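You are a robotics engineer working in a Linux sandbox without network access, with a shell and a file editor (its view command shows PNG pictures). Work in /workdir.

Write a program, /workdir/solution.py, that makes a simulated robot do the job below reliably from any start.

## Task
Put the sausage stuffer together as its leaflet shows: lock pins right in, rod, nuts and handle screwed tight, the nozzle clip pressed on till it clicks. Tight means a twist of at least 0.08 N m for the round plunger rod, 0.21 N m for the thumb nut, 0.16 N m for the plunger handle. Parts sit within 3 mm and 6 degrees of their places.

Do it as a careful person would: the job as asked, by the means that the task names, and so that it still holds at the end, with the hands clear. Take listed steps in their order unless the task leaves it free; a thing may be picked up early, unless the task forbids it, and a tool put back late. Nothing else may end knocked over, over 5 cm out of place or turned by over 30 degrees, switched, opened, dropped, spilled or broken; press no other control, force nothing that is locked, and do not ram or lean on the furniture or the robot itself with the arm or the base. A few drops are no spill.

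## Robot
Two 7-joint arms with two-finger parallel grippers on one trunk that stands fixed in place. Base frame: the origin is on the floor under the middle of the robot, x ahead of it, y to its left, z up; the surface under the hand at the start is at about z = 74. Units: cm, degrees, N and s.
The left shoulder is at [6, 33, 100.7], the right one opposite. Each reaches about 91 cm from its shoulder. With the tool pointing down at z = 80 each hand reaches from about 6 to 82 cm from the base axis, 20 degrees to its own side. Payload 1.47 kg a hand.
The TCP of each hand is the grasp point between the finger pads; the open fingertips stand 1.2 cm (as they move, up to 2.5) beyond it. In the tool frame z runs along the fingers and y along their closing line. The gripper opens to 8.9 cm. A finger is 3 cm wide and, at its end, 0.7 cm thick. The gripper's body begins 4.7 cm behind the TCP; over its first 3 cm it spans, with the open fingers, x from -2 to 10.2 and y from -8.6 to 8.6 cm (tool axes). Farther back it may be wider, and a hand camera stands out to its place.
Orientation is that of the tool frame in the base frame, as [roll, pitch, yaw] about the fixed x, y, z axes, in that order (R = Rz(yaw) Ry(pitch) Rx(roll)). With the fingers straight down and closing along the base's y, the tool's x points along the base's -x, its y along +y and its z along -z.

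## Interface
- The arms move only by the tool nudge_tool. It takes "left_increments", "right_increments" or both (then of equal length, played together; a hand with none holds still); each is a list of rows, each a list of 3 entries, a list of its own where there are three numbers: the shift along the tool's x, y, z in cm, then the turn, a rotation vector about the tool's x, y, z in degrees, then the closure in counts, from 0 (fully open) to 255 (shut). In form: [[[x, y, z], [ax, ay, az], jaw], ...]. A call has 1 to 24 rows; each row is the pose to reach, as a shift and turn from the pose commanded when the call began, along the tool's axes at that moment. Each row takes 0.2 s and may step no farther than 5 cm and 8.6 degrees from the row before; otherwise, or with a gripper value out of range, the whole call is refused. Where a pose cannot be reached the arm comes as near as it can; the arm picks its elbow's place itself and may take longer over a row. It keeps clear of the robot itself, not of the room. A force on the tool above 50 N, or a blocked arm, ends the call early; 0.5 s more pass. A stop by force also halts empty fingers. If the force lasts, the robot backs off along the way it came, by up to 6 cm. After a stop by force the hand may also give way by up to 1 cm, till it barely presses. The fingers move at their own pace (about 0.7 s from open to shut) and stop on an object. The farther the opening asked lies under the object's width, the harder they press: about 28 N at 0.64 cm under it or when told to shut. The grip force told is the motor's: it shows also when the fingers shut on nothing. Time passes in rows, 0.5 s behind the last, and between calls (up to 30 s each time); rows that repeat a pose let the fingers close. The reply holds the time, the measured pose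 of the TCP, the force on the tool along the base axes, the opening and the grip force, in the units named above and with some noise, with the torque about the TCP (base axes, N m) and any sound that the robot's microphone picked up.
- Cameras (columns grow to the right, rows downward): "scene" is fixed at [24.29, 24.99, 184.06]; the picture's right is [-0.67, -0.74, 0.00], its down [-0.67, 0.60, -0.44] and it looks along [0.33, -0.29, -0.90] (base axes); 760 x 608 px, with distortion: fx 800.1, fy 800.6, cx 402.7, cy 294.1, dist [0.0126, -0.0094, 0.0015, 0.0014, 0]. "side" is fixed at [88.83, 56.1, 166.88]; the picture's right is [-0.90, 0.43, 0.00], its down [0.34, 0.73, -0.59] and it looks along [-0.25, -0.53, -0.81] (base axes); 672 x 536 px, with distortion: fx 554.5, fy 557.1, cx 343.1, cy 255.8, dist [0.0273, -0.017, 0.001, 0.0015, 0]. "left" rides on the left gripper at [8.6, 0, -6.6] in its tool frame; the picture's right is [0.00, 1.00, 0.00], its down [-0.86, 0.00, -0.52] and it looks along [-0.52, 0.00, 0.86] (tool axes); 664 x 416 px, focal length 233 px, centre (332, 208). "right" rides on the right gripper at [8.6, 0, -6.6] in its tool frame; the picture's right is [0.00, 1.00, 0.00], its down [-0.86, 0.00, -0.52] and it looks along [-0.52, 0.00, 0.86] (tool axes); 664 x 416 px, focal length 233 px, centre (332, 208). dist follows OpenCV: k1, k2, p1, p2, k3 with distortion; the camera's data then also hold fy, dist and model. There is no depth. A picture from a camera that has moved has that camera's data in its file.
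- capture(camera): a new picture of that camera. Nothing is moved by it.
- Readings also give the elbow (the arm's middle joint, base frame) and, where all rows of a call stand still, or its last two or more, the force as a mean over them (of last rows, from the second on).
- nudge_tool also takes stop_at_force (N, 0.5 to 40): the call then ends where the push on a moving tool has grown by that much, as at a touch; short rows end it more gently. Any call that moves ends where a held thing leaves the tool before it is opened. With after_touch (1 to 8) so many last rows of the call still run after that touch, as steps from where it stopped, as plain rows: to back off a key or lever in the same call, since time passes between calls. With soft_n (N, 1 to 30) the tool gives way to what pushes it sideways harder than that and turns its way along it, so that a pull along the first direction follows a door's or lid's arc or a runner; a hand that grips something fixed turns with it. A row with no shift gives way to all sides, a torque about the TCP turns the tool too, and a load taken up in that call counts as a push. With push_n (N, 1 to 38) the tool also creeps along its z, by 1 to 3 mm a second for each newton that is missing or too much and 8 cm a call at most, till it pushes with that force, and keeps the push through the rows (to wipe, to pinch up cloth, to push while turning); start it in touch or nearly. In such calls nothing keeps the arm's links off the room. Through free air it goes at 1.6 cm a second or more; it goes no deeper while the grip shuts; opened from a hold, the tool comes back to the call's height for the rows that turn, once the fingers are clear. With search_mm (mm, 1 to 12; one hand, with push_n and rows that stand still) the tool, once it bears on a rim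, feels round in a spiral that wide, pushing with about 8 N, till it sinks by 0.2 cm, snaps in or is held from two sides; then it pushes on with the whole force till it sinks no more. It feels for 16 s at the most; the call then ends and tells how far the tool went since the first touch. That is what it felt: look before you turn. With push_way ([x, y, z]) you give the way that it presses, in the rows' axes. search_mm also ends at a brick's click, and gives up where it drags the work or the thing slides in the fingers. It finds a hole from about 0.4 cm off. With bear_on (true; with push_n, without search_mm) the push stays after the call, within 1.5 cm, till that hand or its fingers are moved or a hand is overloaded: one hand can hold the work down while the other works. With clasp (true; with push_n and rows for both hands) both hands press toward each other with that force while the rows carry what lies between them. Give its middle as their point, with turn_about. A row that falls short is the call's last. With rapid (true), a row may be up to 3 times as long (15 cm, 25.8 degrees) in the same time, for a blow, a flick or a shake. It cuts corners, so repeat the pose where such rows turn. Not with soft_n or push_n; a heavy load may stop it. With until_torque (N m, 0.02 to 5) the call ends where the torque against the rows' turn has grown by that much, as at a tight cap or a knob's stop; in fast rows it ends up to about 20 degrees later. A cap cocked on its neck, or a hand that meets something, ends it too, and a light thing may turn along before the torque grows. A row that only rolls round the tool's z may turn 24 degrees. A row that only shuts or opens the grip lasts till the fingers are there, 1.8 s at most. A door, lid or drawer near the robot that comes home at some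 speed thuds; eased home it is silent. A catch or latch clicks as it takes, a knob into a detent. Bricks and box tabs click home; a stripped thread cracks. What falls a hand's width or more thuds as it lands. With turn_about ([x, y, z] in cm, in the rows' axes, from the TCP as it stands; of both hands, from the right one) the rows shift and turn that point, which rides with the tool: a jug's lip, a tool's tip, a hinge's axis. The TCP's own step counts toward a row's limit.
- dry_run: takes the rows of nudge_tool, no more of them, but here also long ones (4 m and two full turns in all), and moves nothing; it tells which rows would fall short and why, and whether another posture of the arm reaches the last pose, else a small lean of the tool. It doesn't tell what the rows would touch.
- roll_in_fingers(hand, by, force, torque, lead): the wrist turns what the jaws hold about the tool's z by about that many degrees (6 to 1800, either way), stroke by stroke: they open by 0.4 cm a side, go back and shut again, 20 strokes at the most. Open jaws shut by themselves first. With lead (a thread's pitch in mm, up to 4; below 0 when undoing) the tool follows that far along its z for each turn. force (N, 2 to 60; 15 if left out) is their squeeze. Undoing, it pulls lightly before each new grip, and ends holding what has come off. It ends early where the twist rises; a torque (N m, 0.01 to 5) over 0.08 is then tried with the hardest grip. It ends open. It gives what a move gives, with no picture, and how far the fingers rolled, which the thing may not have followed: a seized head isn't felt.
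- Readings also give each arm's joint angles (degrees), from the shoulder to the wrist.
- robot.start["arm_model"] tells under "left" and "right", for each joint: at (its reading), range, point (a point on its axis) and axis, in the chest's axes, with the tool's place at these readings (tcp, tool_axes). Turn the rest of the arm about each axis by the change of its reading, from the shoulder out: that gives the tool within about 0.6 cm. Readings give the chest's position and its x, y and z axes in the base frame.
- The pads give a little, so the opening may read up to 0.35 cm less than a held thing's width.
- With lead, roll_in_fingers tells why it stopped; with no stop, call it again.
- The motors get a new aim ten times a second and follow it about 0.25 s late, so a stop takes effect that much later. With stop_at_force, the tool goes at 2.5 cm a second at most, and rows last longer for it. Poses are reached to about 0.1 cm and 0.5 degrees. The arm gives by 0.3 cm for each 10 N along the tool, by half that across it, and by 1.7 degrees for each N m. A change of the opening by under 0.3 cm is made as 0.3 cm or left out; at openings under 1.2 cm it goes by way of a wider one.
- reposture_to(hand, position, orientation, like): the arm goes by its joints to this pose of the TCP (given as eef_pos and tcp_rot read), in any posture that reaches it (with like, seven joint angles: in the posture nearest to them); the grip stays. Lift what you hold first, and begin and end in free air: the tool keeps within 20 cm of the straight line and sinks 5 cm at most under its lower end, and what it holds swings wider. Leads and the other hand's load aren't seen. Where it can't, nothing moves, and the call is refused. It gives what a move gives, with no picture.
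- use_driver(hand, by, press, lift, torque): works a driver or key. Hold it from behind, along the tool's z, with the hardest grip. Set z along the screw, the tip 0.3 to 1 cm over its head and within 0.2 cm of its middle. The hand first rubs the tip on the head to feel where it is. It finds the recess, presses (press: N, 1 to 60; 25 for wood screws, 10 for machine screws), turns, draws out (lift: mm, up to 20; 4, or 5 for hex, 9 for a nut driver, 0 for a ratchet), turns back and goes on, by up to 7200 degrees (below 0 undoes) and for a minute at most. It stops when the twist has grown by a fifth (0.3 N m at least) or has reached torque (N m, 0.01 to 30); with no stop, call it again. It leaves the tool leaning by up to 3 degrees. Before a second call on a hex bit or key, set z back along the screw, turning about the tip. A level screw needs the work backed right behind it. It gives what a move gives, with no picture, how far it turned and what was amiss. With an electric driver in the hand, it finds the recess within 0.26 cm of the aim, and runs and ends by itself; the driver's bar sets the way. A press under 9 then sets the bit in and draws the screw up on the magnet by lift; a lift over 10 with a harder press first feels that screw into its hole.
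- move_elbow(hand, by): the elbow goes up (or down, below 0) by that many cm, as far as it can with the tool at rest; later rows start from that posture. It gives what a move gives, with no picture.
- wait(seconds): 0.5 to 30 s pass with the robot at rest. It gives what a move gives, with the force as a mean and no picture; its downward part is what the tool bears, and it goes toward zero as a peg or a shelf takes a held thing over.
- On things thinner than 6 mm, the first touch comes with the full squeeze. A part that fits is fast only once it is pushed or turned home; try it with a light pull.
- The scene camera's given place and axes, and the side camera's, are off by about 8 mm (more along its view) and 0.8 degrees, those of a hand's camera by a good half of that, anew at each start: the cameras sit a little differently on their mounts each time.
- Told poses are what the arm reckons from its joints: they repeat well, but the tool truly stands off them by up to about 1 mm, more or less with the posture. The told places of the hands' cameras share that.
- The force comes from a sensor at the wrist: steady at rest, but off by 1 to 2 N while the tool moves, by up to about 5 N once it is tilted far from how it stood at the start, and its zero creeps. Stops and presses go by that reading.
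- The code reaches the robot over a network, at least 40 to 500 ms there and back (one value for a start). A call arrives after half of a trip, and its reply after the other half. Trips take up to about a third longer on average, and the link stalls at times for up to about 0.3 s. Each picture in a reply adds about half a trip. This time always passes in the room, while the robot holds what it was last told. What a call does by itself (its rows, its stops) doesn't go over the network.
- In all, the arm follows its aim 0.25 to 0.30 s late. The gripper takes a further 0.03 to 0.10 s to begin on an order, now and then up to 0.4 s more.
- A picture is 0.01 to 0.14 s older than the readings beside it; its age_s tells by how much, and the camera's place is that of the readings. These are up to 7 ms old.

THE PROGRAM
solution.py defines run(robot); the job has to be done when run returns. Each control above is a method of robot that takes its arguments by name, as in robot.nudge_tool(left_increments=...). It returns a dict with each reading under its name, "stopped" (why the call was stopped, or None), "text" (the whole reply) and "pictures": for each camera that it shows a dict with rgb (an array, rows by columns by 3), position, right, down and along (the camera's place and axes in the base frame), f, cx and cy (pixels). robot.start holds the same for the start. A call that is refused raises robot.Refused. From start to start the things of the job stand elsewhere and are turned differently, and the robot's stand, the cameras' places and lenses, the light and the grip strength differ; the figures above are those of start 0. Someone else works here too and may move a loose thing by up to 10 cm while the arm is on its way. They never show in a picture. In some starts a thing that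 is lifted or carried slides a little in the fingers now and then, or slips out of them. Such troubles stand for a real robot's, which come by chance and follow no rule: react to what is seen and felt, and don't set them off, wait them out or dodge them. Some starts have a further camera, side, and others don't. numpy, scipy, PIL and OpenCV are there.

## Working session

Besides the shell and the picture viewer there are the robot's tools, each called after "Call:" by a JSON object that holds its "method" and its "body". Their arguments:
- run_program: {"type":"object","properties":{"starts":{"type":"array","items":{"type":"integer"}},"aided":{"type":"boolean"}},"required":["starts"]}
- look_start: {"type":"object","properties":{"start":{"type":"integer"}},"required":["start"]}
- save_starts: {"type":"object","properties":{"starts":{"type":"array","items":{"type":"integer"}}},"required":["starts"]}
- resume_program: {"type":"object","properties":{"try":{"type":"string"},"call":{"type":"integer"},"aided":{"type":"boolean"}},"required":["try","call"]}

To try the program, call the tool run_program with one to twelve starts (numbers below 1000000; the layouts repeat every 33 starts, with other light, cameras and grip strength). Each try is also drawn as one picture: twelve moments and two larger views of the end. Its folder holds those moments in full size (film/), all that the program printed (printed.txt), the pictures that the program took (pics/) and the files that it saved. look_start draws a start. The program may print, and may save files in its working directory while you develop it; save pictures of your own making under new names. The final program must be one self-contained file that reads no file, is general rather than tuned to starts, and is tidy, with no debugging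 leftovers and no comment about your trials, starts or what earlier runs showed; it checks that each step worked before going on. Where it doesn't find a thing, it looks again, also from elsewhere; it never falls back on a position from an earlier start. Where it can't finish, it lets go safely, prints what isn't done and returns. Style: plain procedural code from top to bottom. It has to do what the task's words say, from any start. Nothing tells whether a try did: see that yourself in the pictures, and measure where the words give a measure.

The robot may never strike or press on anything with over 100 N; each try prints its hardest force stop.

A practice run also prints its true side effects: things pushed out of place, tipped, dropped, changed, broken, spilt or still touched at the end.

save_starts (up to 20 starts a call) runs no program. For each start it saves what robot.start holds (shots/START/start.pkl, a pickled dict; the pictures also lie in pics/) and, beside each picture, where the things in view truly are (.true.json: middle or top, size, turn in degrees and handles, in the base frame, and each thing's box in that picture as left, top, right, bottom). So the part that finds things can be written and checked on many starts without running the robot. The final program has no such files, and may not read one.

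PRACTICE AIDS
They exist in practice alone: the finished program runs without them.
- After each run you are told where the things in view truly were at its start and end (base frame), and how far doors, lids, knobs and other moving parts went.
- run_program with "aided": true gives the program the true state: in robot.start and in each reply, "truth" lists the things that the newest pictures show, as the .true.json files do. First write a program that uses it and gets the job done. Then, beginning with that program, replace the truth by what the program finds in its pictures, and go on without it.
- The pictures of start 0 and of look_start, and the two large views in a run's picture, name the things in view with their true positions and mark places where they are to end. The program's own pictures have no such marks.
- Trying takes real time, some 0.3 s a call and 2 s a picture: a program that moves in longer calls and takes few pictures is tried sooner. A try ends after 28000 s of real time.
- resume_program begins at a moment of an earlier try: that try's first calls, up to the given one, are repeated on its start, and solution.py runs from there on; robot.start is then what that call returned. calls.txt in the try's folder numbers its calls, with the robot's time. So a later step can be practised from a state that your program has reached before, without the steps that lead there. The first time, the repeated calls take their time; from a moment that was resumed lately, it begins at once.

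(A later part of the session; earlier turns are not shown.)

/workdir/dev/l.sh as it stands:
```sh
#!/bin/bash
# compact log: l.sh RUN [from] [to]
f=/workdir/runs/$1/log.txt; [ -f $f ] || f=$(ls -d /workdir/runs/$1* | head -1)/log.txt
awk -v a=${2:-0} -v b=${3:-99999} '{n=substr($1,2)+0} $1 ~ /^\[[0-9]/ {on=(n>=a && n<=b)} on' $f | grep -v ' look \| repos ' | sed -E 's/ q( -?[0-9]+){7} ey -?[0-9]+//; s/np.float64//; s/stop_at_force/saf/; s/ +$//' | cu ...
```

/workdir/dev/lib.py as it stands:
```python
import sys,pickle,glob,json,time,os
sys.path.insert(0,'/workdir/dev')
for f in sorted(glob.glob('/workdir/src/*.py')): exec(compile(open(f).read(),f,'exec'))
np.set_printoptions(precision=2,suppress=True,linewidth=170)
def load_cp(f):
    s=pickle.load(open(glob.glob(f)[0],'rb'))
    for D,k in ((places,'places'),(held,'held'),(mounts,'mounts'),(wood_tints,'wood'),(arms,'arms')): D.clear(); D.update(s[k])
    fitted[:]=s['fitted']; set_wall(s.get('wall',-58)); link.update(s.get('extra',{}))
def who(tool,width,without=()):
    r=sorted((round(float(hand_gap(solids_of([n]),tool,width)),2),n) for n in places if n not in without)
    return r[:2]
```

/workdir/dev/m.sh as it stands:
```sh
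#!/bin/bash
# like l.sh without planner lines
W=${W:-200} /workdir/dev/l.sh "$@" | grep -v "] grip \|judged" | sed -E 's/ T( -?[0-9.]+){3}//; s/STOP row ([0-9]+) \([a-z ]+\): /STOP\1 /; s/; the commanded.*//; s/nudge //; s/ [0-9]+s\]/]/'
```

```bash
cd /workdir; cat src/80_steps.py
```

```text
# ---------------------------------------------------------------- bringing a part to its seat

GUIDES = {"seal": ["piston"], "rod": ["piston"], "crossbar": ["post 1", "post 2"], "nut 1": ["post 1"], "nut 2": ["post 2"], "handle": ["rod"]}
ASIDE = {"crossbar": 4.5, "handle": 3.0, "nut": 2.5, "clip": 1.8}      # held so far aside, the part does not hide where it goes
ENTERED = {"post": 2.0, "clip": 0.95}      # so far from its seat, the part is surely on its way in
LEAD_IN = {"rod": 0.55, "nut": 0.47, "handle": 0.72}      # so far it sinks over its stud till the thread bears


def load_pose(hand):
    return arms[hand]["pose"] @ held[hand][1]


def bring(hand, pose, pace, **options):
    """Glide so that the part in the hand comes to a pose."""
    return glide(hand, pose @ inverse(held[hand][1]), pace, **options)


def guided_seat(name):
    """A part's seat, shifted as far as the parts that it goes on to stand off theirs."""
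    offsets = [places[guide][:3, 3] - seat_of(guide)[:3, 3] for guide in GUIDES.get(name, ["base"])]
    return shift(*np.mean(offsets, axis=0)[:2]) @ seat_of(name)


def line_up(hand, name):
    """Hold a part just short of where it goes in. Returns its goal, as this hand's camera sees it, and the way in."""
    kind, way = kind_of(name), places["base"][:3, :3] @ way_of(name)
    _, goal, posture = seating(hand, name, grip_of(hand))
    if goal is None:
        raise Trouble(f"the {name} lies badly in the fingers")
    on_seat = inverse(seat_of(name)) @ goal
    entry = TRAVELS[kind] - SHORT.get(kind, 0)
    side = (goal @ inverse(held[hand][1]))[:3, 1] * (1, 1, 0)
    side = places["base"][:3, 0] if kind == "clip" else side
    side = ASIDE.get(kind, 0) * side * (-1 if side @ (goal[:3, 3] - SHOULDERS[hand]) > 0 else 1)
    dead_ends.append((name, hand))
    travel(hand, shift(*side - max(entry + 2, 2.5) * way) @ goal @ inverse(held[hand][1]), posture)
    dead_ends.pop()
    hover = -max((2.7 if kind == "barrel" else entry) + 0.7, 0.7) * way
    for attempt in range(4):
        view = look(hand)
        if check_grip(view):
            raise Trouble(f"the {name} has slid in the fingers")
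        if (attempt == 0 or name not in GUIDES) and 0 < refit_machine(view) < 0.3:
            note_lost("base", places["base"])
            raise Trouble("the base is not where it was")
        for guide in GUIDES.get(name, ()) if attempt == 0 or kind not in ASIDE else ():
            refit_top(guide, view)
        goal = guided_seat(name) @ on_seat
        error = step_between(shift(*hover) @ goal, load_pose(hand))
        if attempt and np.linalg.norm(error[:3]) < 0.3:
            break
        if not bring(hand, shift(*hover) @ goal, 0.8, stop_at_force=5):
            raise Trouble(f"the {name} met something on its way")
    bring(hand, shift(*hover) @ goal, 0.8, stop_at_force=5)
    return goal, way


def insert(hand, name):
    """Put the part in the hand on its seat, feeling round for the way in where it catches."""
    kind = kind_of(name)
    goal, way = line_up(hand, name)
    bring(hand, shift(*(0 if kind in SHORT else 0.3) * way) @ goal, 0.15, stop_at_force=4)
    for width in (3, 5, None):
        offset = (goal - load_pose(hand))[:3, 3]
        if np.linalg.norm(np.cross(offset, way)) > 0.9:
            break
        if offset @ way < ENTERED.get(kind, 0.4):
            if kind == "pin" and offset @ way > -0.4:
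                bring(hand, shift(*(offset @ way + 0.8) * way) @ load_pose(hand), 0.15, stop_at_force=4)
            return
        if width and kind not in ("gasket", "seal", "piston"):
            nudge(hand, [np.zeros(6)] * 2, push_n=8, search_mm=width, push_way=(way @ arms[hand]["aim"][:3, :3]).tolist())
    raise Trouble(f"the {name} did not go in")


def start_thread(hand, name):
    """Set the part in the hand on its stud: feel the stud's end off centre, then find the place where the part sinks lower."""
    kind, (goal, _) = kind_of(name), line_up(hand, name)
    round_about = [radius * turn(z=angle)[:2, 0] for radius, first in ((0.16, 0), (0.32, 30)) for angle in range(first, 360, 60)]
    heights = []
    for offset in [0.5 * arms[hand]["aim"][:2, 1], (0, 0)] + round_about:
        bring(hand, shift(*offset, TRAVELS[kind] + 0.4) @ goal, 0.4, stop_at_force=8)
        bring(hand, shift(*offset, 0.2) @ goal, 0.15, stop_at_force=4)
        heights.append(load_pose(hand)[2, 3] - goal[2, 3])
        if len(heights) > 1 and abs(max(heights) - heights[-1] - LEAD_IN[kind]) < 0.22 and heights[-1] < TRAVELS[kind] - 0.1:
            arms[hand]["threaded"] = True
            return
    raise Trouble(f"the {name} did not go on to its thread")


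def entered(name, pose):
    """Whether a part that lies so is on its seat or on its way in."""
    kind, offset = kind_of(name), inverse(seat_of(name)) @ pose
    short = -offset[:3, 3] @ way_of(name)
    aside = np.linalg.norm(offset[:3, 3] + short * way_of(name))
    tilt = angle_between(offset[:3, :3] @ way_of(name), way_of(name))
    if kind in SCREWED:
        return tilt < 20 and aside < 1.0 and -0.6 < short < 2.0
    return tilt < (15 if kind in SHORT else 6) and aside < 0.7 and -0.6 < short < (0.95 if kind == "clip" else 0.4) + SHORT.get(kind, 0)


def note_fitted(name):
    places[name] = guided_seat(name)
    fitted.extend({name} - set(fitted))


def not_fitted(name):
    fitted.remove(name)
    note_lost(name, places[name])
    raise Trouble(f"the {name} is not on its seat")


def seen_on_seat(hand, name, spread=(0.25, 0.25, 0.25, 3, 3, 0)):
    """Look at a fitted part. Returns its pose in the axes of its seat, and how well the picture shows it."""
    view = look(hand)
    refit_machine(view)
    pose, share = refit(name, [view], spread)
    return inverse(seat_of(name)) @ pose, share


def press(hand, tool, posture, back, force):
    """Push with the fingers from the offset back towards a pose. Returns how far short of it they stop."""
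    make_way_for(hand)
    travel(hand, shift(*back) @ tool, posture)
    glide(hand, shift(*-(0.2 + 0.055 * force) * unit(back)) @ tool, 0.2, stop_at_force=force)
    short = (arms[hand]["pose"][:3, 3] - tool[:3, 3]) @ unit(back)
    glide(hand, shift(*back + 1.5 * Z) @ tool, 0.8)
    return short


def level_ring(hand, name):
    """Press a ring down where it has caught on its way."""
    thickness, width = {"gasket": (0.58, 8.35), "seal": (0.78, 6.75)}[name]
    for _ in range(4):
        pose, share = seen_on_seat(hand, name)
        if share < 0.35 or np.hypot(*pose[:2, 3]) > 1.0:
            break
        if pose[2, 3] + width / 2 * np.hypot(*pose[:2, 2]) < 0.3:
            return
        top = seat_of(name) @ shift(*pose[:2, 3], thickness + fingertip(width)) @ turn(z=heading(pose[:3, 2]))
        tools = [(abs(wrapped(angle - 90, 180)) / 15, top @ turn(z=angle) @ DOWN) for angle in range(0, 360, 30)]
        hand, tool, posture = choose_touch(tools, 3 * Z, width, [name, "piston", "base"])
        set_jaws(hand, width)
        press(hand, tool, posture, 3 * Z, 7)
    not_fitted(name)


def push_pin_home(name):
    """The fingers that hold a pin cannot follow it right in, so a fingertip pushes it the rest of the way and feels where it stops."""
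    seat = seat_of(name)
    tools = [(abs(swing) / 30 + abs(tilt - 35) / 30, seat @ turn(z=swing) @ DOWN @ turn(y=-tilt) @ shift(1.5, 0, -fingertip(0)))
             for tilt in (25, 35, 45) for swing in (0, 20, -20)]
    hand, tool, posture = choose_touch(tools, -3 * seat[:3, 0], 0, [name])
    set_jaws(hand, 0)
    for force, height in ((8, 0), (14, 0.3), (14, -0.3)):
        short = press(hand, shift(z=height) @ tool, posture, -3 * seat[:3, 0], force)
        if short < -0.35:
            not_fitted(name)
        if short < 0.35:
            return
    raise Trouble(f"the {name} does not go right in")


def press_clip(hand):
    """If the clip has not clicked under the fingers that held it, press it on with a fingertip."""
    top = seat_of("clip") @ shift(0.2, 0, 1.38)
    tools = [(abs(tilt - 35) / 20, top @ shift(z=0.7 * np.sin(np.radians(tilt))) @ turn(y=-tilt) @ DOWN @ turn(z=spin) @ shift(z=-fingertip(0)))
             for tilt in (35, 45, 55) for spin in (90, -90)]
    for force in (25, 30, 36, None):
        if any("snap" in sound or "click" in sound for sound in sounds):
            return hand
        if force:
            hand, tool, posture = choose_touch(tools, 2 * Z - places["base"][:3, 0] / 4, 0, ["clip"])
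            set_jaws(hand, 0)
            press(hand, tool, posture, 2 * Z - places["base"][:3, 0] / 4, force)
            set_jaws(hand, 7)
    raise Trouble("the clip does not click")


# ---------------------------------------------------------------- screwing

TIGHT = {"rod": 0.08, "nut": 0.21, "handle": 0.16}
PITCH = {"rod": 0.1, "nut": 0.125, "handle": 0.1}
ROLL_LIMIT = 160
GIVE = 0.07         # cm that the arm gives along the tool for each newton


def rolled(hand):
    """How far the last joint stands from the middle of its range; clockwise seen from above counts up."""
    return SIGNS[hand][6] * arms[hand]["joints"][6]


def roll(hand, angle, sink=0.0, pace=23.5, **options):
    count = int(np.ceil(abs(angle) / pace)) or 1
    return nudge(hand, [np.array([0, 0, sink, 0, 0, angle]) * row / count for row in range(1, count + 1)], **options)


def twist(hand):
    return arms[hand]["torque"][2]


def upright(hand, place):
    """The tool's pose at a place, pointing straight down and turned as it is now."""
    return aimed(place, -Z, arms[hand]["aim"][:3, 0])


def regrip(hand, name, place):
    """Open the fingers, turn the wrist back and close them again. Returns the twist that is read with no load."""
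    back = rolled(hand) + ROLL_LIMIT
    set_jaws(hand, arms[hand]["gripped"] + 1.3)
    if name == "handle":
        back = max(back, 0) // 180 * 180
        glide(hand, upright(hand, place + 2.4 * Z), 1.3)
    roll(hand, -back)
    unloaded = twist(hand)
    there = glide(hand, upright(hand, place), 0.7, stop_at_force=8)
    if there:
        set_jaws(hand, 0)
    if not there or abs(arms[hand]["width"] - arms[hand]["gripped"]) > 0.45:
        raise Trouble(f"the fingers lost their hold on the {name}")
    return unloaded


def bear_down(hand, force):
    """Nothing keeps the plunger from turning with its handle but the friction under the piston, which grows with this push."""
    wanted = arms[hand]["force"][2] + force
    for _ in range(1 + force // 10):
        nudge(hand, [np.array([0, 0, GIVE * (wanted - arms[hand]["force"][2]), 0, 0, 0])] * 2)


def tighten(hand, name, place):
    """Turn on in small steps till the twist is well above what is asked, or something slips above it."""
    unloaded, twists, tight = regrip(hand, name, place), [0.0], TIGHT[kind_of(name)]
    if name == "handle":
        bear_down(hand, 22)
        unloaded = max(unloaded, twist(hand))
    while len(twists) < 20 and np.mean(twists[-2:]) < 1.5 * tight:
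        nudge(hand, [np.array([0, 0, 0, 0, 0, 4.0])] * 2)
        twists.append(twist(hand) - unloaded)
    if name == "handle":
        glide(hand, upright(hand, place))
    return len(twists) < 20 or np.mean(twists[-6:]) > 1.15 * tight


def align_handle(hand, place):
    """Turn the tight handle on, and the plunger with it, till it lies along the crossbar."""
    angle = (heading(load_pose(hand)[:3, 0]) - heading(places["base"][:3, 0])) % 180
    for _ in range(2):
        regrip(hand, "handle", place)
        roll(hand, angle / 2, pace=12)


def screw_tight(hand, name):
    """Screw on the part in the hand, which has entered its thread."""
    kind = kind_of(name)
    place = np.r_[load_pose(hand)[:2, 3], arms[hand]["pose"][2, 3]]
    lowest = place[2] + min(0, seat_of(name)[2, 3] - load_pose(hand)[2, 3]) - 0.1
    for _ in range(26):
        regrip(hand, name, place)
        angle = min(ROLL_LIMIT - rolled(hand), 180 if kind == "handle" else 320)
        sink, before = PITCH[kind] * angle / 360, rolled(hand)
        if kind == "handle":
            bear_down(hand, 5)
        stopped = roll(hand, angle, sink, until_torque=0.065)["stopped"]
        place[2] = max(lowest, place[2] - sink * (rolled(hand) - before) / angle)
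        if (stopped or place[2] == lowest) and tighten(hand, name, place):
            return align_handle(hand, place) if kind == "handle" else None
    raise Trouble(f"the {name} does not come tight")


def take_hold(name, hands):
    """Grip a part again that stands on its thread, and return the hand."""
    def room(hand, grip):
        return crowding(arm_solids(OTHER[hand]), [grip["tool"], grip["tool"] @ shift(z=-STANDOFF)], WIDEST) if on_axis(grip) else np.inf

    grip = choose_grip(name, room, hands)
    if grip is None:
        raise Trouble(f"no hand can turn the {name}")
    grasp(name, grip, (0.2, 0.2, 0.2, 0, 0, 5))
    note_grip(name, grip)
    arms[grip["hand"]]["threaded"] = True
    return grip["hand"]


def find_on_thread(hand, name):
    """See how high a part stands on its thread, and how it is turned."""
    views = close_views(hand, apply(seat_of(name), middle_of(name)))
    poses = [guided_seat(name) @ shift(z=0.3) @ turn(z=angle) for angle in range(0, 180, 15 if name == "handle" else 180)]
    pose, share = best_judged(name, poses, views, (0.2, 0.2, 0.4, 0, 0, 8))
    if share < 0.45:
        note_lost(name, places[name])
        raise Trouble(f"the {name} has come off its thread")
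    places[name] = pose


def hold_piston(hand):
    """Grip the piston's hub so that the other hand has room to turn the rod."""
    sweep = moved_solids(joined(tube(4, 20, 23), tube(7.5, 23, 28), tube(11.5, 28, 60))["solids"], places["base"])
    grip = choose_grip("piston", lambda hand, grip: crowding(sweep, [grip["tool"]], grip["opening"]) if grip["width"] < 5 else np.inf, [hand], ("seal",))
    if grip is None:
        raise Trouble("no hand can hold the piston")
    make_way_for(hand)
    grasp("piston", grip, (0.2, 0.2, 0.02, 0, 0, 0))


def centre_plunger(hand):
    """The barrel fits closely, so the plunger is lifted by its rod and set down in the very middle."""
    for _ in range(4):
        view = look(hand)
        refit_machine(view)
        refit_top("piston", view)
        offset = (places["piston"] - seat_of("piston"))[:2, 3]
        if np.linalg.norm(offset) < 0.11:
            break
        start = arms[hand]["aim"]
        glide(hand, shift(z=0.5) @ start)
        glide(hand, shift(*-offset, 0.5) @ start)
        glide(hand, shift(*-offset, -0.2) @ start, 0.15, stop_at_force=3)
        places["piston"] = seat_of("piston")
    places["seal"] = guided_seat("seal")
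```

```bash
cd /workdir; dev/m.sh 043_start27 268 330 | cut -c1-200; grep -n "PRINT\|RECOVER\|LOST\|machine moved" runs/043_start27/log.txt | cut -c1-200
```

```text
[268] l 5r j255 {'saf': 3} 56.54 6.06 97.17 | 180.0 0.0 116.2 F -0.5 -0.2 0.1 w 1.39 27.5  STOP5 force as was asked
[269] machine moved -0.01 0.03 -0.00 -0.00 -0.00 -0.05 share 0.93
[269] top piston 56.56 6.01 off seat 0.03 -0.09 share 0.70
[270] l 1r j181  56.54 6.06 97.17 | 180.0 0.0 116.2 F -0.3 -0.2 0.0 w 2.58 0.1
[271] l 7r j181  56.50 6.05 102.18 | 179.9 0.1 116.3 F -0.3 -0.2 -0.1 w 2.58 0.0
[272] machine moved 0.01 -0.05 -0.01 -0.00 -0.00 -0.00 share 0.90
[272] refit rod 56.39 6.31 84.84 | 1.6 1.0 -5.8 moved -0.07 0.15 0.00 share 0.87
[272] CHECKPOINT barrel
[274] r 1r j0  34.04 -27.01 104.01 | -179.9 0.0 0.0 F -0.6 0.4 -0.2 w 8.84 0.0
[276] refit barrel 73.05 -11.08 74.08 | 0.0 -0.0 -0.0 moved -0.09 0.02 -0.01 share 0.79
[276] again barrel 73.05 -11.08 74.08 | 0.0 -0.0 -0.0 share 0.79 [('steel barrel', [73.1, -11.1, 79.0], -97.0, 0, [74.0, 84.0])]
[277] r 1r j0  70.44 -11.75 85.25 | 179.8 44.9 -165.1 F -0.8 0.1 -0.7 w 8.84 0.1
[278] r 8r j0 {'saf': 8} 73.21 -11.05 82.41 | 179.8 44.9 -165.1 F -1.2 0.1 -0.6 w 8.84 0.1
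[279] r 1r j255  73.22 -11.08 82.44 | 179.9 45.0 -165.1 F -0.8 -0.1 -0.2 w 8.7 28.0
[280] r 4r j255 {'saf': 12} 73.14 -11.03 84.39 | 179.9 44.9 -165.1 F -1.1 0.2 -3.7 w 8.7 27.4
[281] held barrel change -0.02 -0.00 0.00 0.03 -0.32 -0.17 share 0.88
[284] held barrel change -0.00 -0.00 0.01 0.01 0.09 -0.07 share 0.96
[284] machine moved 0.00 0.00 0.00 0.00 0.00 0.00 share 0.20
[284] LOST base 56.52 6.06 74.03 | 0.0 -0.0 -5.8 [('stuffer base', [56.5, 6.1, 77.7], -96.0, 0, [74.0, 81.4])]
[284] PRINT Trouble: the base is not where it was.
[284] RECOVER (False,) held ['barrel'] lost ['base']
[285] r 1r j255 {'saf': 12} 56.45 6.19 107.81 | 179.7 44.7 -66.1 F -0.6 0.3 -3.5 w 8.7 28.1
[287] l 1r j0  33.98 30.98 104.00 | 179.9 0.1 0.1 F -0.3 -0.4 -0.1 w 8.87 0.0
[304] find base 56.56 6.03 74.00 | 0.0 0.0 174.2 cpu 27
[306] held barrel change 0.03 -0.00 0.00 -0.01 -0.16 0.03 share 0.95
[306] machine moved 0.00 0.00 0.00 0.00 0.00 0.00 share 0.25
[306] LOST base 56.56 6.03 74.00 | 0.0 0.0 174.2 [('stuffer base', [56.5, 6.1, 77.7], -96.0, 0, [74.0, 81.4])]
[306] PRINT Trouble: the base is not where it was.
[306] RECOVER (True,) held ['barrel'] lost ['base']
[307] r 1r j255 {'saf': 12} 56.48 6.19 107.72 | 179.6 44.7 -66.3 F -0.3 0.5 -3.4 w 8.7 27.9
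[312] held barrel change 0.01 -0.00 0.00 -0.02 0.03 0.04 share 0.93
[313] r 3r j255 {'saf': 5} 35.82 9.09 82.95 | 179.7 44.6 -30.4 F -0.6 0.3 -2.9 w 8.7 28.0
[314] r 5r j255 {'saf': 3} 35.86 9.05 82.46 | 179.7 44.5 -30.4 F -0.1 0.2 -2.9 w 8.7 27.4  STOP5 force as was asked
[315] r 1r j0  35.87 9.06 82.49 | 179.8 44.5 -30.4 F -0.2 0.4 0.0 w 8.87 0.0
[316] r 7r j0  38.92 7.27 86.04 | 179.7 44.5 -30.4 F -0.4 0.5 -0.4 w 8.87 0.0
[317] refit barrel 36.00 9.01 74.06 | -0.0 0.0 135.0 moved -0.00 0.01 0.06 share 0.92
[317] again barrel 36.00 9.01 74.06 | -0.0 0.0 135.0 share 0.92 [('steel barrel', [36.0, 9.0, 79.0], 38.0, 0, [74.0, 84.0])]
[319] l 1r j0  34.01 30.98 104.00 | 180.0 -0.1 0.1 F -0.6 -0.3 -0.1 w 8.87 0.1
[329] r 1r j0  33.99 -26.97 103.99 | 180.0 -0.1 0.0 F -0.2 0.1 -0.5 w 8.87 0.1
301:[120 245s] machine moved -0.00 0.01 -0.01 0.00 -0.00 -0.02 share 0.85
305:[122 247s] machine moved 0.04 0.00 0.02 0.00 -0.00 0.04 share 0.85
313:[127 253s] machine moved -0.05 -0.02 -0.03 0.00 -0.00 -0.05 share 0.85
335:[141 271s] machine moved -0.02 -0.03 -0.04 0.00 -0.00 -0.04 share 0.95
339:[143 273s] machine moved -0.02 -0.01 0.01 0.00 -0.00 -0.04 share 0.91
347:[148 280s] machine moved 0.05 0.01 -0.02 0.00 -0.00 0.02 share 0.89
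360:[155 290s] LOST seal 55.57 -25.46 77.24 | 0.2 -0.2 -0.0 [('blue seal', [55.6, -25.5, 75.6], -88.0, 0, [75.2, 76.0])]
361:[155 290s] PRINT Trouble: the seal slipped out of the fingers.
362:[155 290s] RECOVER (False,) held [] lost ['seal']
403:[188 354s] machine moved -0.02 0.05 -0.02 0.00 -0.00 0.22 share 0.89
416:[195 362s] machine moved -0.01 -0.00 0.04 0.00 -0.00 -0.14 share 0.89
446:[213 390s] machine moved 0.01 -0.02 -0.05 0.00 -0.00 -0.04 share 0.82
505:[265 480s] machine moved 0.02 0.01 0.04 -0.00 -0.00 0.02 share 0.92
511:[269 484s] machine moved -0.01 0.03 -0.00 -0.00 -0.00 -0.05 share 0.93
516:[272 487s] machine moved 0.01 -0.05 -0.01 -0.00 -0.00 -0.00 share 0.90
536:[284 508s] machine moved 0.00 0.00 0.00 0.00 0.00 0.00 share 0.20
537:[284 508s] LOST base 56.52 6.06 74.03 | 0.0 -0.0 -5.8 [('stuffer base', [56.5, 6.1, 77.7], -96.0, 0, [74.0, 81.4])]
538:[284 508s] PRINT Trouble: the base is not where it was.
539:[284 508s] RECOVER (False,) held ['barrel'] lost ['base']
566:[306 577s] machine moved 0.00 0.00 0.00 0.00 0.00 0.00 share 0.25
567:[306 577s] LOST base 56.56 6.03 74.00 | 0.0 0.0 174.2 [('stuffer base', [56.5, 6.1, 77.7], -96.0, 0, [74.0, 81.4])]
568:[306 577s] PRINT Trouble: the base is not where it was.
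569:[306 577s] RECOVER (True,) held ['barrel'] lost ['base']
634:[351 694s] machine moved 0.00 0.00 0.00 0.00 0.00 0.00 share 0.00
638:[353 702s] machine moved 0.13 -0.09 0.01 0.00 0.00 0.23 share 0.67
648:[360 729s] machine moved -0.06 -0.01 0.05 0.00 0.00 -0.27 share 0.69
668:[372 745s] machine moved -0.04 0.07 -0.08 -0.00 -0.00 0.30 share 0.72
672:[374 746s] machine moved 0.01 -0.01 -0.01 -0.00 -0.00 0.02 share 0.71
681:[380 758s] machine moved 0.01 -0.01 0.01 0.00 -0.00 0.11 share 0.75
704:[395 784s] machine moved -0.03 0.01 0.00 -0.00 -0.00 -0.22 share 0.70
708:[397 785s] machine moved -0.00 0.00 0.01 -0.00 -0.00 -0.00 share 0.69
717:[403 797s] machine moved -0.00 -0.00 0.02 0.00 -0.00 0.05 share 0.70
792:[435 853s] machine moved -0.05 0.08 0.02 -0.00 0.00 0.49 share 0.71
796:[437 854s] machine moved 0.02 0.01 0.01 -0.00 0.00 -0.06 share 0.69
804:[442 864s] PRINT Trouble: no hand can press on the pin 1.
805:[442 864s] RECOVER (False,) held [] lost []
821:[457 885s] PRINT Trouble: no hand can press on the pin 1.
822:[457 885s] RECOVER (True,) held [] lost []
858:[492 943s] PRINT Trouble: no hand can press on the pin 1.
859:[492 943s] RECOVER (False,) held [] lost []
876:[508 964s] PRINT Trouble: no hand can press on the pin 1.
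877:[508 964s] RECOVER (True,) held [] lost []
913:[543 1022s] PRINT Trouble: no hand can press on the pin 1.
914:[543 1022s] RECOVER (False,) held [] lost []
931:[559 1043s] PRINT Trouble: no hand can press on the pin 1.
932:[559 1043s] RECOVER (True,) held [] lost []
968:[594 1101s] PRINT Trouble: no hand can press on the pin 1.
969:[594 1101s] RECOVER (False,) held [] lost []
985:[609 1122s] PRINT Trouble: no hand can press on the pin 1.
988:[611 1126s] PRINT Not done: pin 1, pin 2, crossbar, nut 1, nut 2, handle, nozzle, clip.
```

```bash
cd /workdir; cat dev/v.py | head -80; python3 dev/v.py 043_start27 "284 306" 2 900 "base piston gasket" ; sed -n 528,540p runs/043_start27/log.txt | cut -c1-220
```

```text
# usage: v.py RUN "ids" [cols] [size] [names for overlay/crop, comma separated; '-' none] [raw]
exec(open('/workdir/dev/lib.py').read())
def load_view(run,i,after=False):
    f=glob.glob(f'{run}/v{int(i):04d}?.pkl')[0]; d=pickle.load(open(f,'rb')); s=d['state']
    for D,k in ((places,'places'),(held,'held'),(mounts,'mounts'),(wood_tints,'wood'),(arms,'arms')): D.clear(); D.update(s[k])
    fitted[:]=s['fitted']; set_wall(s.get('wall',-58)); link.update(s.get('extra',{}))
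    pic=dict(d['pic'],rgb=cv2.imread(f[:-3]+'png')[:,:,::-1].copy())
    v=make_view(d['hand'],pic,d['tool'],d['width']); v['robot']=d['robot']; v['rgb']=pic['rgb']; v['name']=str(i); v['truth']=d['truth']
    return v
def tile(v,items,size=520,draw=True,pad=14,gain=None):
    E=[outline(v,m,p,o) for m,p,o in items]; E=[e for e in E if len(e['pixels'])>2]
    if E:
        px=np.vstack([e['pixels'] for e in E]); lo=px.min(0)-pad; hi=px.max(0)+pad
    else: lo=np.zeros(2); hi=np.array([664,416.])
    s=size/max(hi-lo); M=np.array([[s,0,-lo[0]*s],[0,s,-lo[1]*s]])
    im=cv2.warpAffine(v['rgb'][:,:,::-1],M,(int((hi-lo)[0]*s),int((hi-lo)[1]*s)),flags=cv2.INTER_CUBIC)
    im=(255*(im/255.*(gain or min(2.5,215/np.percentile(im,98)))).clip(0,1)**0.8).astype(np.uint8)
    for e in E if draw else ():
        miss,cl=match_edges(v,e,2)
        for q,m,c in zip(e['pixels'],miss,cl): cv2.circle(im,tuple(((q-lo)*s*4).astype(int)),5,(0,255,0) if abs(m)<1 and c>0.25 else (255,0,255),-1,cv2.LINE_AA,2)
    if v['tool'][0,0]<0.3: im=im[::-1,::-1].copy()
    cv2.putText(im,v['name'],(4,16),0,0.5,(0,255,255),1); return im
def sheet(tiles,cols,out='/workdir/tmp/a.png'):
    rows=[]
    for i in range(0,len(tiles),cols):
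        r=tiles[i:i+cols]; H=max(t.shape[0] for t in r); rows.append(np.hstack([cv2.copyMakeBorder(t,0,H-t.shape[0],0,2,0) for t in r]))
    W=max(r.shape[1] for r in rows); cv2.imwrite(out,np.vstack([cv2.copyMakeBorder(r,0,2,0,W-r.shape[1],0) for r in rows]))
def items_of(v,names):
    it=[]
    fingers=moved_solids(joined(pad_shape(v['width']),linkage_shape(v['width']))['solids'],v['tool'])
    for n in names:
        if n in places: it.append((shape_of(n),places[n],np.vstack([solids_of(o for o in places if o!=n),v['robot']])))
        for h,(m,g) in held.items():
            if m==n: it.append((shape_of(n),(v['tool'] if h==v['hand'] else arms[h]['pose'])@g,np.vstack([solids_of(places),fingers])))
    return it
if __name__=='__main__':
    a=sys.argv; run=sorted(glob.glob('/workdir/runs/'+a[1]+'*'))[0]; cols=int(a[3]) if len(a)>3 else 3; size=int(a[4]) if len(a)>4 else 520
    names=a[5].split(',') if len(a)>5 else []
    T=[]
    for i in a[2].split():
        v=load_view(run,i); T.append(tile(v,items_of(v,names),size,draw=len(a)<7))
    sheet(T,cols)
[279 502s] nudge r 1r j255  73.22 -11.08 82.44 | 179.9 45.0 -165.1 F -0.8 -0.1 -0.2 T 0.07 -0.10 -0.03 w 8.7 28.0 q 21 42 6 101 51 -13 134 ey 13   
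[280 504s] nudge r 4r j255 {'stop_at_force': 12} 73.14 -11.03 84.39 | 179.9 44.9 -165.1 F -1.1 0.2 -3.7 T 0.02 -0.18 -0.05 w 8.7 27.4 q 25 40 0 102 53 -9 135 ey 14   
[281 504s] look right
[281 504s] held barrel change -0.02 -0.00 0.00 0.03 -0.32 -0.17 share 0.88
[282 507s] repos r   56.49 6.12 113.72 | 179.9 44.8 -65.9 F -0.9 0.2 -3.2 T 0.02 -0.10 -0.10 w 8.7 27.7 q 20 34 4 54 43 92 90 ey 11 dq 5  
[283 508s] repos r   56.47 6.20 107.69 | 179.9 44.8 -66.1 F -0.2 0.1 -3.5 T 0.03 -0.01 -0.02 w 8.7 28.5 q 20 31 4 68 43 84 84 ey 11 dq 0  
[284 508s] look right
[284 508s] held barrel change -0.00 -0.00 0.01 0.01 0.09 -0.07 share 0.96
[284 508s] machine moved 0.00 0.00 0.00 0.00 0.00 0.00 share 0.20
[284 508s] LOST base 56.52 6.06 74.03 | 0.0 -0.0 -5.8 [('stuffer base', [56.5, 6.1, 77.7], -96.0, 0, [74.0, 81.4])]
[284 508s] PRINT Trouble: the base is not where it was.
[284 508s] RECOVER (False,) held ['barrel'] lost ['base']
[285 509s] nudge r 1r j255 {'stop_at_force': 12} 56.45 6.19 107.81 | 179.7 44.7 -66.1 F -0.6 0.3 -3.5 T 0.05 -0.06 -0.06 w 8.7 28.1 q 20 31 4 67 43 85 84 ey 11   
```

```bash
cd /workdir; python3 dev/v.py 043_start27 "284 306" 2 900 "base,piston,gasket,barrel"
```

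```text
(no output)
```

View /workdir/tmp/a.png

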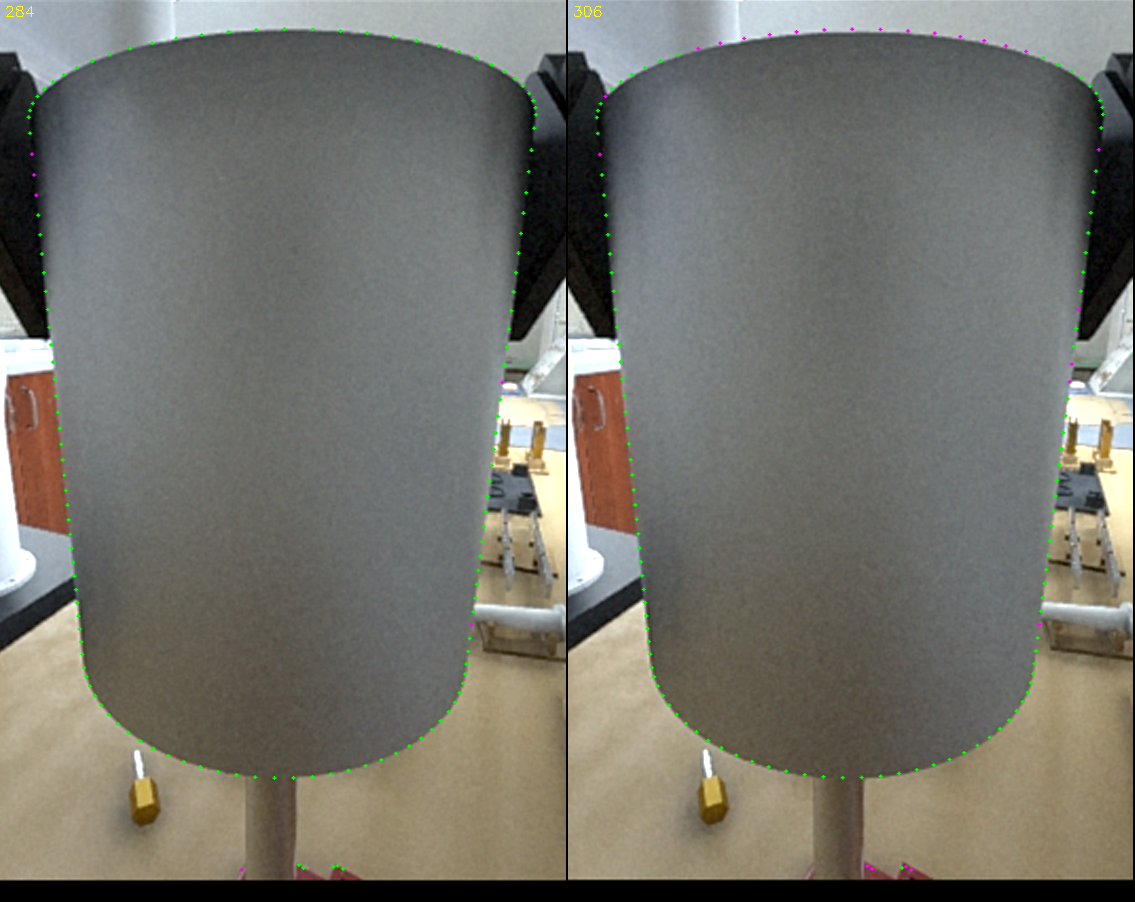

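```bash
cd /workdir; dev/m.sh 043_start15 274 420 | cut -c1-210 | head -90; ls runs/043_start15 | grep -v "^v" | head -20
```

```text
[274] l 1r j180  59.70 -6.52 90.45 | 179.9 30.0 -179.3 F 0.3 0.3 0.4 w 2.64 0.1
[275] l 7r j180  57.14 -6.54 94.76 | 179.9 30.0 -179.3 F 0.4 0.3 0.3 w 2.64 0.1
[276] machine moved -0.06 -0.05 0.06 -0.00 -0.00 0.07 share 0.85
[276] refit post 2 60.17 -6.55 75.57 | -0.1 0.3 0.5 moved 0.08 -0.01 0.02 share 0.91
[276] CHECKPOINT post 1
[277] l 1r j175  57.18 -6.52 94.75 | 179.9 30.0 -179.3 F 0.3 0.2 0.3 w 2.64 0.0
[280] refit post 1 73.49 35.55 74.89 | -0.0 -0.0 0.9 moved -0.01 0.05 0.00 share 0.93
[280] again post 1 73.49 35.55 74.89 | -0.0 -0.0 0.9 share 1.00 [('square post', [73.5, 35.5, 84.3], -90.0, 0, [74.8, 93.9]), ('square post', [60.2, -6.5, 85.0], -89.0, 0, [75.5, 94.6])]
[281] l 1r j175  73.48 34.25 93.71 | 179.9 15.1 -89.1 F 0.3 0.3 0.5 w 2.64 0.1
[282] l 8r j175 {'saf': 8} 73.49 35.28 89.86 | 179.9 15.1 -89.1 F 0.2 -0.2 0.4 w 2.64 0.1
[283] l 1r j255  73.48 35.27 89.86 | 179.9 15.1 -89.1 F 0.0 -0.2 0.6 w 1.41 28.4
[284] l 9r j255 {'saf': 12} 73.50 35.24 94.37 | 179.9 15.0 -89.1 F 0.2 0.4 -2.1 w 1.41 27.9
[285] held post 1 change -0.08 0.00 -0.01 0.18 0.50 -0.21 share 0.85
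[287] LOST post 1 60.41 10.44 81.17 | -0.8 0.2 177.2 [('square post', [73.5, 35.5, 88.8], -90.0, 0, [79.3, 98.4]), ('square post', [60.2, -6.5, 85.0], -89.0, 0, [75.5, 94.6])]
[287] PRINT Trouble: the post 1 slipped out of the fingers.
[287] RECOVER (False,) held [] lost ['post 1']
[288] l 1r j221  60.37 10.53 96.12 | 179.6 14.7 86.8 F 0.5 0.2 0.2 w 1.21 0.1
[289] l 7r j221  60.40 11.86 101.08 | 179.5 14.7 86.9 F 0.3 0.4 0.5 w 1.21 0.1
[290] l 1r j0  60.38 11.85 101.00 | 179.6 14.7 86.8 F 0.2 0.3 0.4 w 8.89 0.0
[300] r 1r j0  34.01 -27.03 103.99 | 180.0 0.1 0.1 F 0.1 -0.7 -0.5 w 8.89 0.1
[308] find post 1 NOT FOUND cpu 137
[310] l 1r j0  33.97 30.99 103.98 | 180.0 -0.1 0.1 F 0.3 0.0 0.6 w 8.89 0.1
[320] r 1r j0  34.05 -27.02 104.03 | 179.9 -0.2 0.0 F -0.1 -0.7 -0.5 w 8.89 0.1
[329] find post 1 62.73 -2.23 74.80 | 0.0 -0.0 61.5 cpu 126
[329] PRINT Trouble: no hand can get at the post 1.
[329] RECOVER (True,) held [] lost []
[330] l 1r j0  33.96 30.99 103.97 | -179.9 0.1 -0.1 F 0.5 0.0 0.3 w 8.89 0.0
[340] r 1r j0  33.98 -27.03 103.99 | 179.8 0.0 -0.1 F -0.6 -0.8 -0.4 w 8.89 0.1
[348] LOST post 1 62.73 -2.23 74.80 | 0.0 -0.0 61.5 [('square post', [61.5, 8.8, 84.7], 80.0, 20, [75.4, 93.9]), ('square post', [60.2, -6.5, 85.0], -89.0, 0, [75.5, 94.6])]
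[348] find post 1 61.38 -4.98 74.79 | -0.0 -0.0 64.4 cpu 20
[348] PRINT Trouble: no hand can get at the post 1.
[348] RECOVER (False,) held [] lost []
[348] PRINT Trouble: no hand can get at the post 1.
[348] RECOVER (True,) held [] lost []
[350] l 1r j0  33.99 30.98 103.97 | 180.0 -0.1 0.2 F 0.7 -0.1 0.5 w 8.89 0.0
[360] r 1r j0  34.00 -27.03 103.98 | 180.0 -0.1 -0.2 F -0.3 -1.0 -0.3 w 8.89 0.1
[368] LOST post 1 61.38 -4.98 74.79 | -0.0 -0.0 64.4 [('square post', [61.5, 8.8, 84.7], 80.0, 20, [75.4, 93.9]), ('square post', [60.2, -6.5, 85.0], -89.0, 0, [75.5, 94.6])]
[368] find post 1 44.66 -8.04 74.70 | 105.7 -90.0 0.0 cpu 129
[369] r 1r j175  39.04 -29.05 101.99 | 180.0 -0.2 -154.9 F -0.4 -0.9 0.1 w 2.75 0.0
[371] refit post 1 44.70 -8.04 74.70 | 105.8 -90.0 0.0 moved 0.06 0.01 -0.00 share 0.45
[371] again post 1 44.70 -8.04 74.70 | 105.8 -90.0 0.0 share 0.45 [('square post', [61.5, 8.8, 84.7], 80.0, 20, [75.4, 93.9]), ('square post', [60.2, -6.5, 85.0], -89.0, 0, [75.5, 94.6])]
[372] r 1r j175  47.46 -17.86 80.81 | -179.9 15.0 -74.2 F -0.5 -0.7 -0.4 w 2.75 0.0
[373] r 8r j175 {'saf': 8} 47.21 -16.83 76.94 | -179.8 15.0 -74.2 F -0.7 -0.8 -0.1 w 2.75 0.0
[374] r 1r j255  47.20 -16.85 76.95 | -179.8 15.0 -74.2 F -0.5 -1.0 -0.1 w 0.79 27.7
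[375] r 1r j175  47.21 -16.85 76.94 | -179.8 15.0 -74.2 F -0.4 -0.8 -0.2 w 2.79 0.1
[375] PRINT Trouble: the fingers did not close on the post 1 as they should.
[375] RECOVER (False,) held [] lost []
[376] r 1r j175  47.21 -16.85 76.95 | -179.8 15.0 -74.2 F -0.5 -0.9 -0.4 w 2.79 0.0
[377] r 7r j175  47.57 -18.12 81.82 | -179.8 15.0 -74.2 F -0.2 -0.5 -0.4 w 2.79 0.1
[378] r 1r j175  47.57 -18.08 81.81 | -179.8 15.0 -74.2 F -0.2 -0.7 -0.2 w 2.79 0.0
[380] refit post 1 43.53 -8.05 74.70 | 106.0 -90.0 0.0 moved -1.16 -0.00 0.00 share 0.47
[380] again post 1 41.51 -11.55 74.70 | 105.9 -90.0 0.0 share 0.67 [('square post', [61.5, 8.8, 84.7], 80.0, 20, [75.4, 93.9]), ('square post', [60.2, -6.5, 85.0], -89.0, 0, [75.5, 94.6])]
[380] PRINT Trouble: the post 1 has moved.
[380] RECOVER (True,) held [] lost []
[382] l 1r j0  33.97 31.01 103.98 | -179.9 -0.1 0.3 F 0.6 0.5 0.4 w 8.89 0.1
[392] r 1r j0  34.02 -27.00 103.97 | -179.9 0.0 -0.1 F -0.3 -0.8 -0.5 w 8.89 0.2
[400] PRINT Trouble: no hand can get at the post 1.
[400] RECOVER (False,) held [] lost []
[400] PRINT Trouble: no hand can get at the post 1.
[402] PRINT Not done: post 1, pin 1, pin 2, crossbar, nut 1, nut 2, handle, nozzle, clip.
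[402] END real 3784 cpu 1481
calls.txt
cp_barrel.pkl
cp_bring_base_near.pkl
cp_gasket.pkl
cp_piston.pkl
cp_post_1.pkl
cp_post_2.pkl
cp_rod.pkl
cp_seal.pkl
cp_survey.pkl
film
film.png
log.txt
pics
printed.txt
solution.py
```

```bash
cd /workdir; ls runs/043_start15/film runs/043_start15/v03[0-2]*.png | head -50; sed -n '/^\[285/,/^\[288/p' runs/043_start15/log.txt | cut -c1-220; python3 dev/v.py 043_start15 "293 295 303 305" 2 640 "base,barrel,post 2" raw
```

```text
runs/043_start15/v0302r.png
runs/043_start15/v0304r.png
runs/043_start15/v0306r.png
runs/043_start15/v0308r.png
runs/043_start15/v0312l.png
runs/043_start15/v0314l.png
runs/043_start15/v0316l.png
runs/043_start15/v0318l.png
runs/043_start15/v0322r.png
runs/043_start15/v0324r.png
runs/043_start15/v0326r.png
runs/043_start15/v0328r.png

runs/043_start15/film:
00_0s.png
01_25s.png
02_84s.png
03_125s.png
04_168s.png
05_226s.png
06_285s.png
07_353s.png
08_442s.png
09_581s.png
10_742s.png
11_982s.png
[285 581s] look left
[285 581s] held post 1 change -0.08 0.00 -0.01 0.18 0.50 -0.21 share 0.85
[286 585s] repos l   68.58 21.58 101.84 | 178.2 -1.3 -0.8 F 0.6 0.5 -1.9 T -0.05 0.12 -0.01 w 1.41 27.7 q 8 33 2 63 0 82 9 ey 67 dq 2  
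[287 588s] repos l   60.37 10.57 96.11 | 179.6 14.7 86.9 F 0.2 -0.1 0.4 T 0.04 0.02 -0.02 w 0.0 22.5 q 14 20 4 94 14 63 98 ey 61 dq 4 STOP stopped (left hand): the held thing left the tool; the commanded pose is now the 
[287 588s] LOST post 1 60.41 10.44 81.17 | -0.8 0.2 177.2 [('square post', [73.5, 35.5, 88.8], -90.0, 0, [79.3, 98.4]), ('square post', [60.2, -6.5, 85.0], -89.0, 0, [75.5, 94.6])]
[287 588s] PRINT Trouble: the post 1 slipped out of the fingers.
[287 588s] RECOVER (False,) held [] lost ['post 1']
[288 589s] nudge l 1r j221  60.37 10.53 96.12 | 179.6 14.7 86.8 F 0.5 0.2 0.2 T 0.01 0.08 -0.03 w 1.21 0.1 q 14 20 4 94 14 63 98 ey 61   Traceback (most recent call last):
  File "/workdir/dev/v.py", line 41, in <module>
    v=load_view(run,i); T.append(tile(v,items_of(v,names),size,draw=len(a)<7))
  File "/workdir/dev/v.py", line 4, in load_view
    f=glob.glob(f'{run}/v{int(i):04d}?.pkl')[0]; d=pickle.load(open(f,'rb')); s=d['state']
      ~~~~~~~~~~~~~~~~~~~~~~~~~~~~~~~~~~~~~~^^^
IndexError: list index out of range
```

```bash
cd /workdir; ls runs/043_start15/v029*.png; python3 dev/v.py 043_start15 "292 294 298 302 304 308" 3 520 "base,barrel,post 2" raw
```

```text
runs/043_start15/v0292l.png
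runs/043_start15/v0294l.png
runs/043_start15/v0296l.png
runs/043_start15/v0298l.png
```

View /workdir/tmp/a.png

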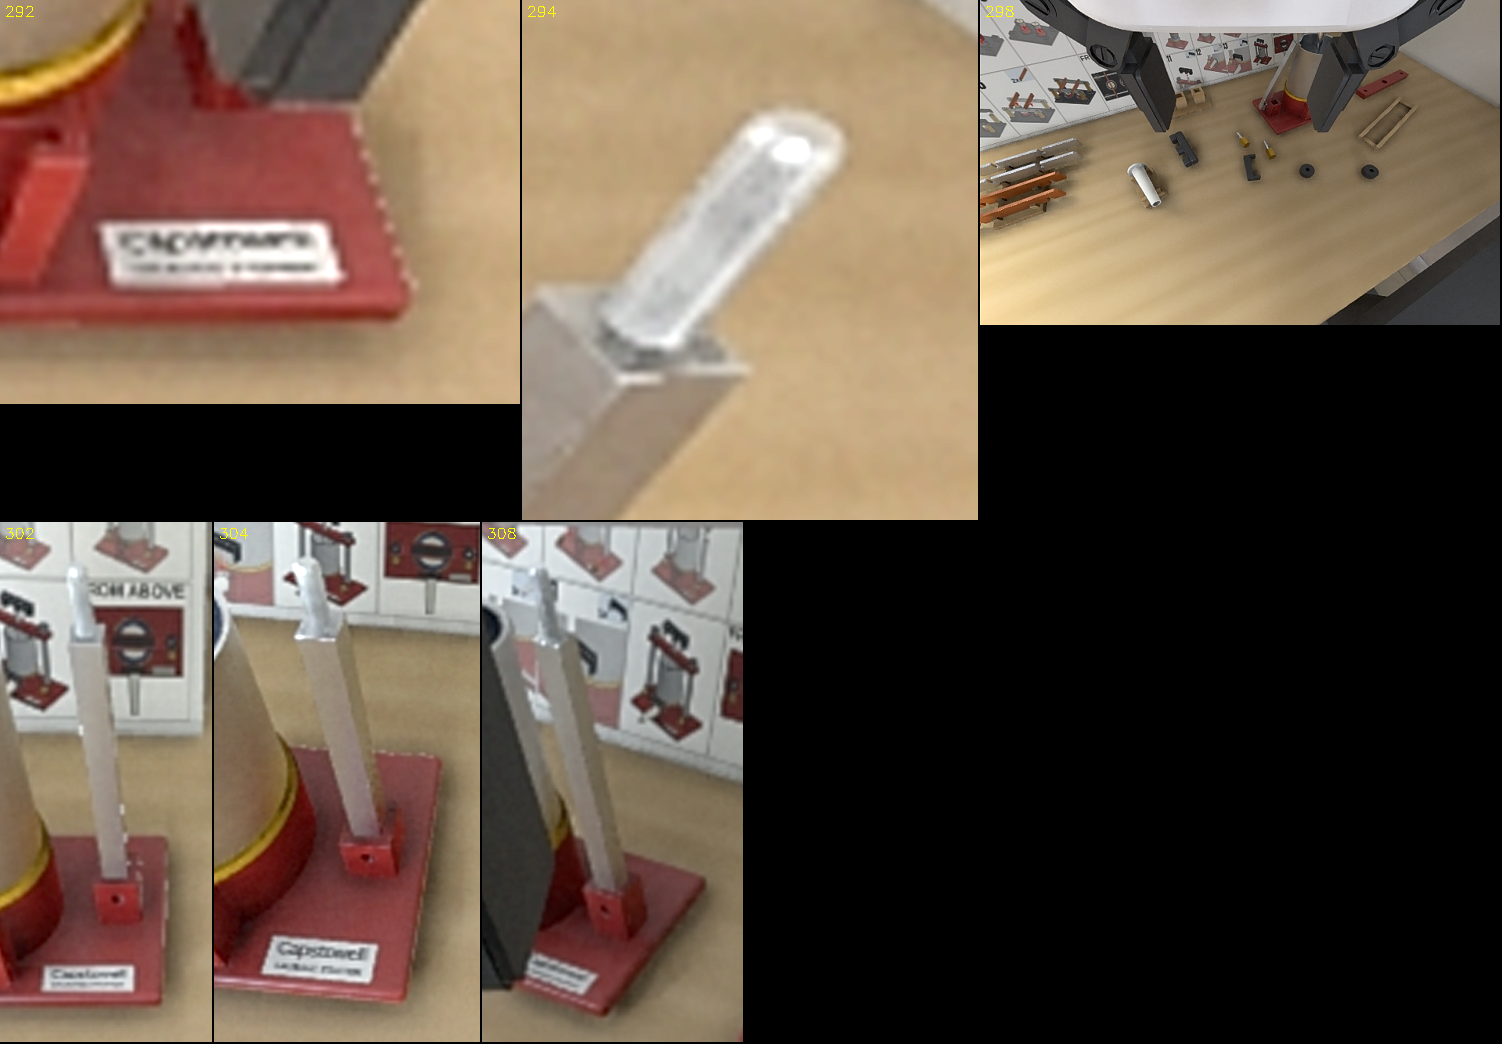

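```bash
cd /workdir; dev/m.sh 043_start30 318 372 | cut -c1-190 | head -60; grep -h "pressed" runs/043_*/log.txt | sed -E 's/^\[[0-9]+ [0-9]+s\] //' | sort | uniq -c | sort -k1nr | head -40
```

```text
[318] l 6r j255 {'saf': 4} 59.67 13.27 78.62 | -119.3 -7.9 159.3 F -0.4 -1.9 -1.0 w 1.92 28.1
[318] inserted pin 1 0.80 -0.01 -0.04 0.13 -0.02 -0.14
[319] l 1r j181  59.70 13.31 78.64 | -119.3 -7.9 159.4 F 0.1 -0.3 -0.7 w 2.57 0.1
[320] l 7r j181  61.49 17.22 81.08 | -119.3 -7.9 159.4 F 0.0 -0.5 -1.0 w 2.57 0.2
[321] l 1r j255  61.49 17.21 81.07 | -119.3 -7.9 159.4 F -0.1 -0.5 -0.9 w 0.0 22.8
[326] l 19r j255 {'saf': 8} 56.57 11.87 79.15 | 179.8 24.6 172.3 F -0.9 -0.2 -0.3 w 0.0 22.2  STOP19 force as was asked
[327] l 5r j255  53.57 12.30 80.63 | -179.8 25.3 172.5 F 0.2 -0.4 -0.8 w 0.0 23.2
[327] pressed, short -0.03
[327] CHECKPOINT pin 2
[329] r 1r j156  34.05 -26.98 104.01 | 180.0 0.1 0.0 F 0.1 0.1 -0.2 w 3.49 0.0
[329] PRINT Trouble: the right arm cannot reach where it should go.
[329] RECOVER (False,) held [] lost []
[330] r 1r j156  34.05 -26.98 104.01 | 180.0 0.1 0.0 F 0.0 0.1 -0.3 w 3.49 0.0
[330] PRINT Trouble: the right arm cannot reach where it should go.
[330] RECOVER (True,) held [] lost []
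[331] l 1r j0  33.98 30.97 104.06 | -179.9 0.0 0.1 F 0.2 -0.3 -0.8 w 8.87 0.1
[341] r 1r j0  34.05 -26.98 104.01 | 180.0 0.1 0.0 F 0.0 -0.1 -0.4 w 8.84 0.0
[351] l 1r j156  33.96 31.00 104.01 | -179.8 -0.1 -0.1 F 0.1 -0.7 -0.4 w 3.43 0.1
[351] PRINT Trouble: the left arm cannot reach where it should go.
[351] RECOVER (False,) held [] lost []
[352] l 1r j156  33.96 31.00 104.01 | -179.8 -0.1 -0.1 F 0.0 -0.7 -0.4 w 3.43 0.0
[352] PRINT Trouble: the left arm cannot reach where it should go.
[352] RECOVER (True,) held [] lost []
[353] l 1r j0  33.96 31.00 104.01 | -179.8 -0.1 -0.1 F 0.1 -0.8 -0.4 w 8.87 0.0
[363] r 1r j0  34.02 -27.02 104.02 | 179.9 -0.1 -0.1 F 0.1 0.1 -0.6 w 8.84 0.1
      2 pressed, short -0.01
      2 pressed, short -0.03
      2 pressed, short -0.06
      2 pressed, short 0.0
      2 pressed, short 0.02
      2 pressed, short 0.05
      1 pressed, short -0.02
      1 pressed, short 0.01
      1 pressed, short 0.03
      1 pressed, short 0.04
      1 pressed, short 0.06
      1 pressed, short 0.1
      1 pressed, short 0.12
      1 pressed, short 0.14
      1 pressed, short 0.9
```

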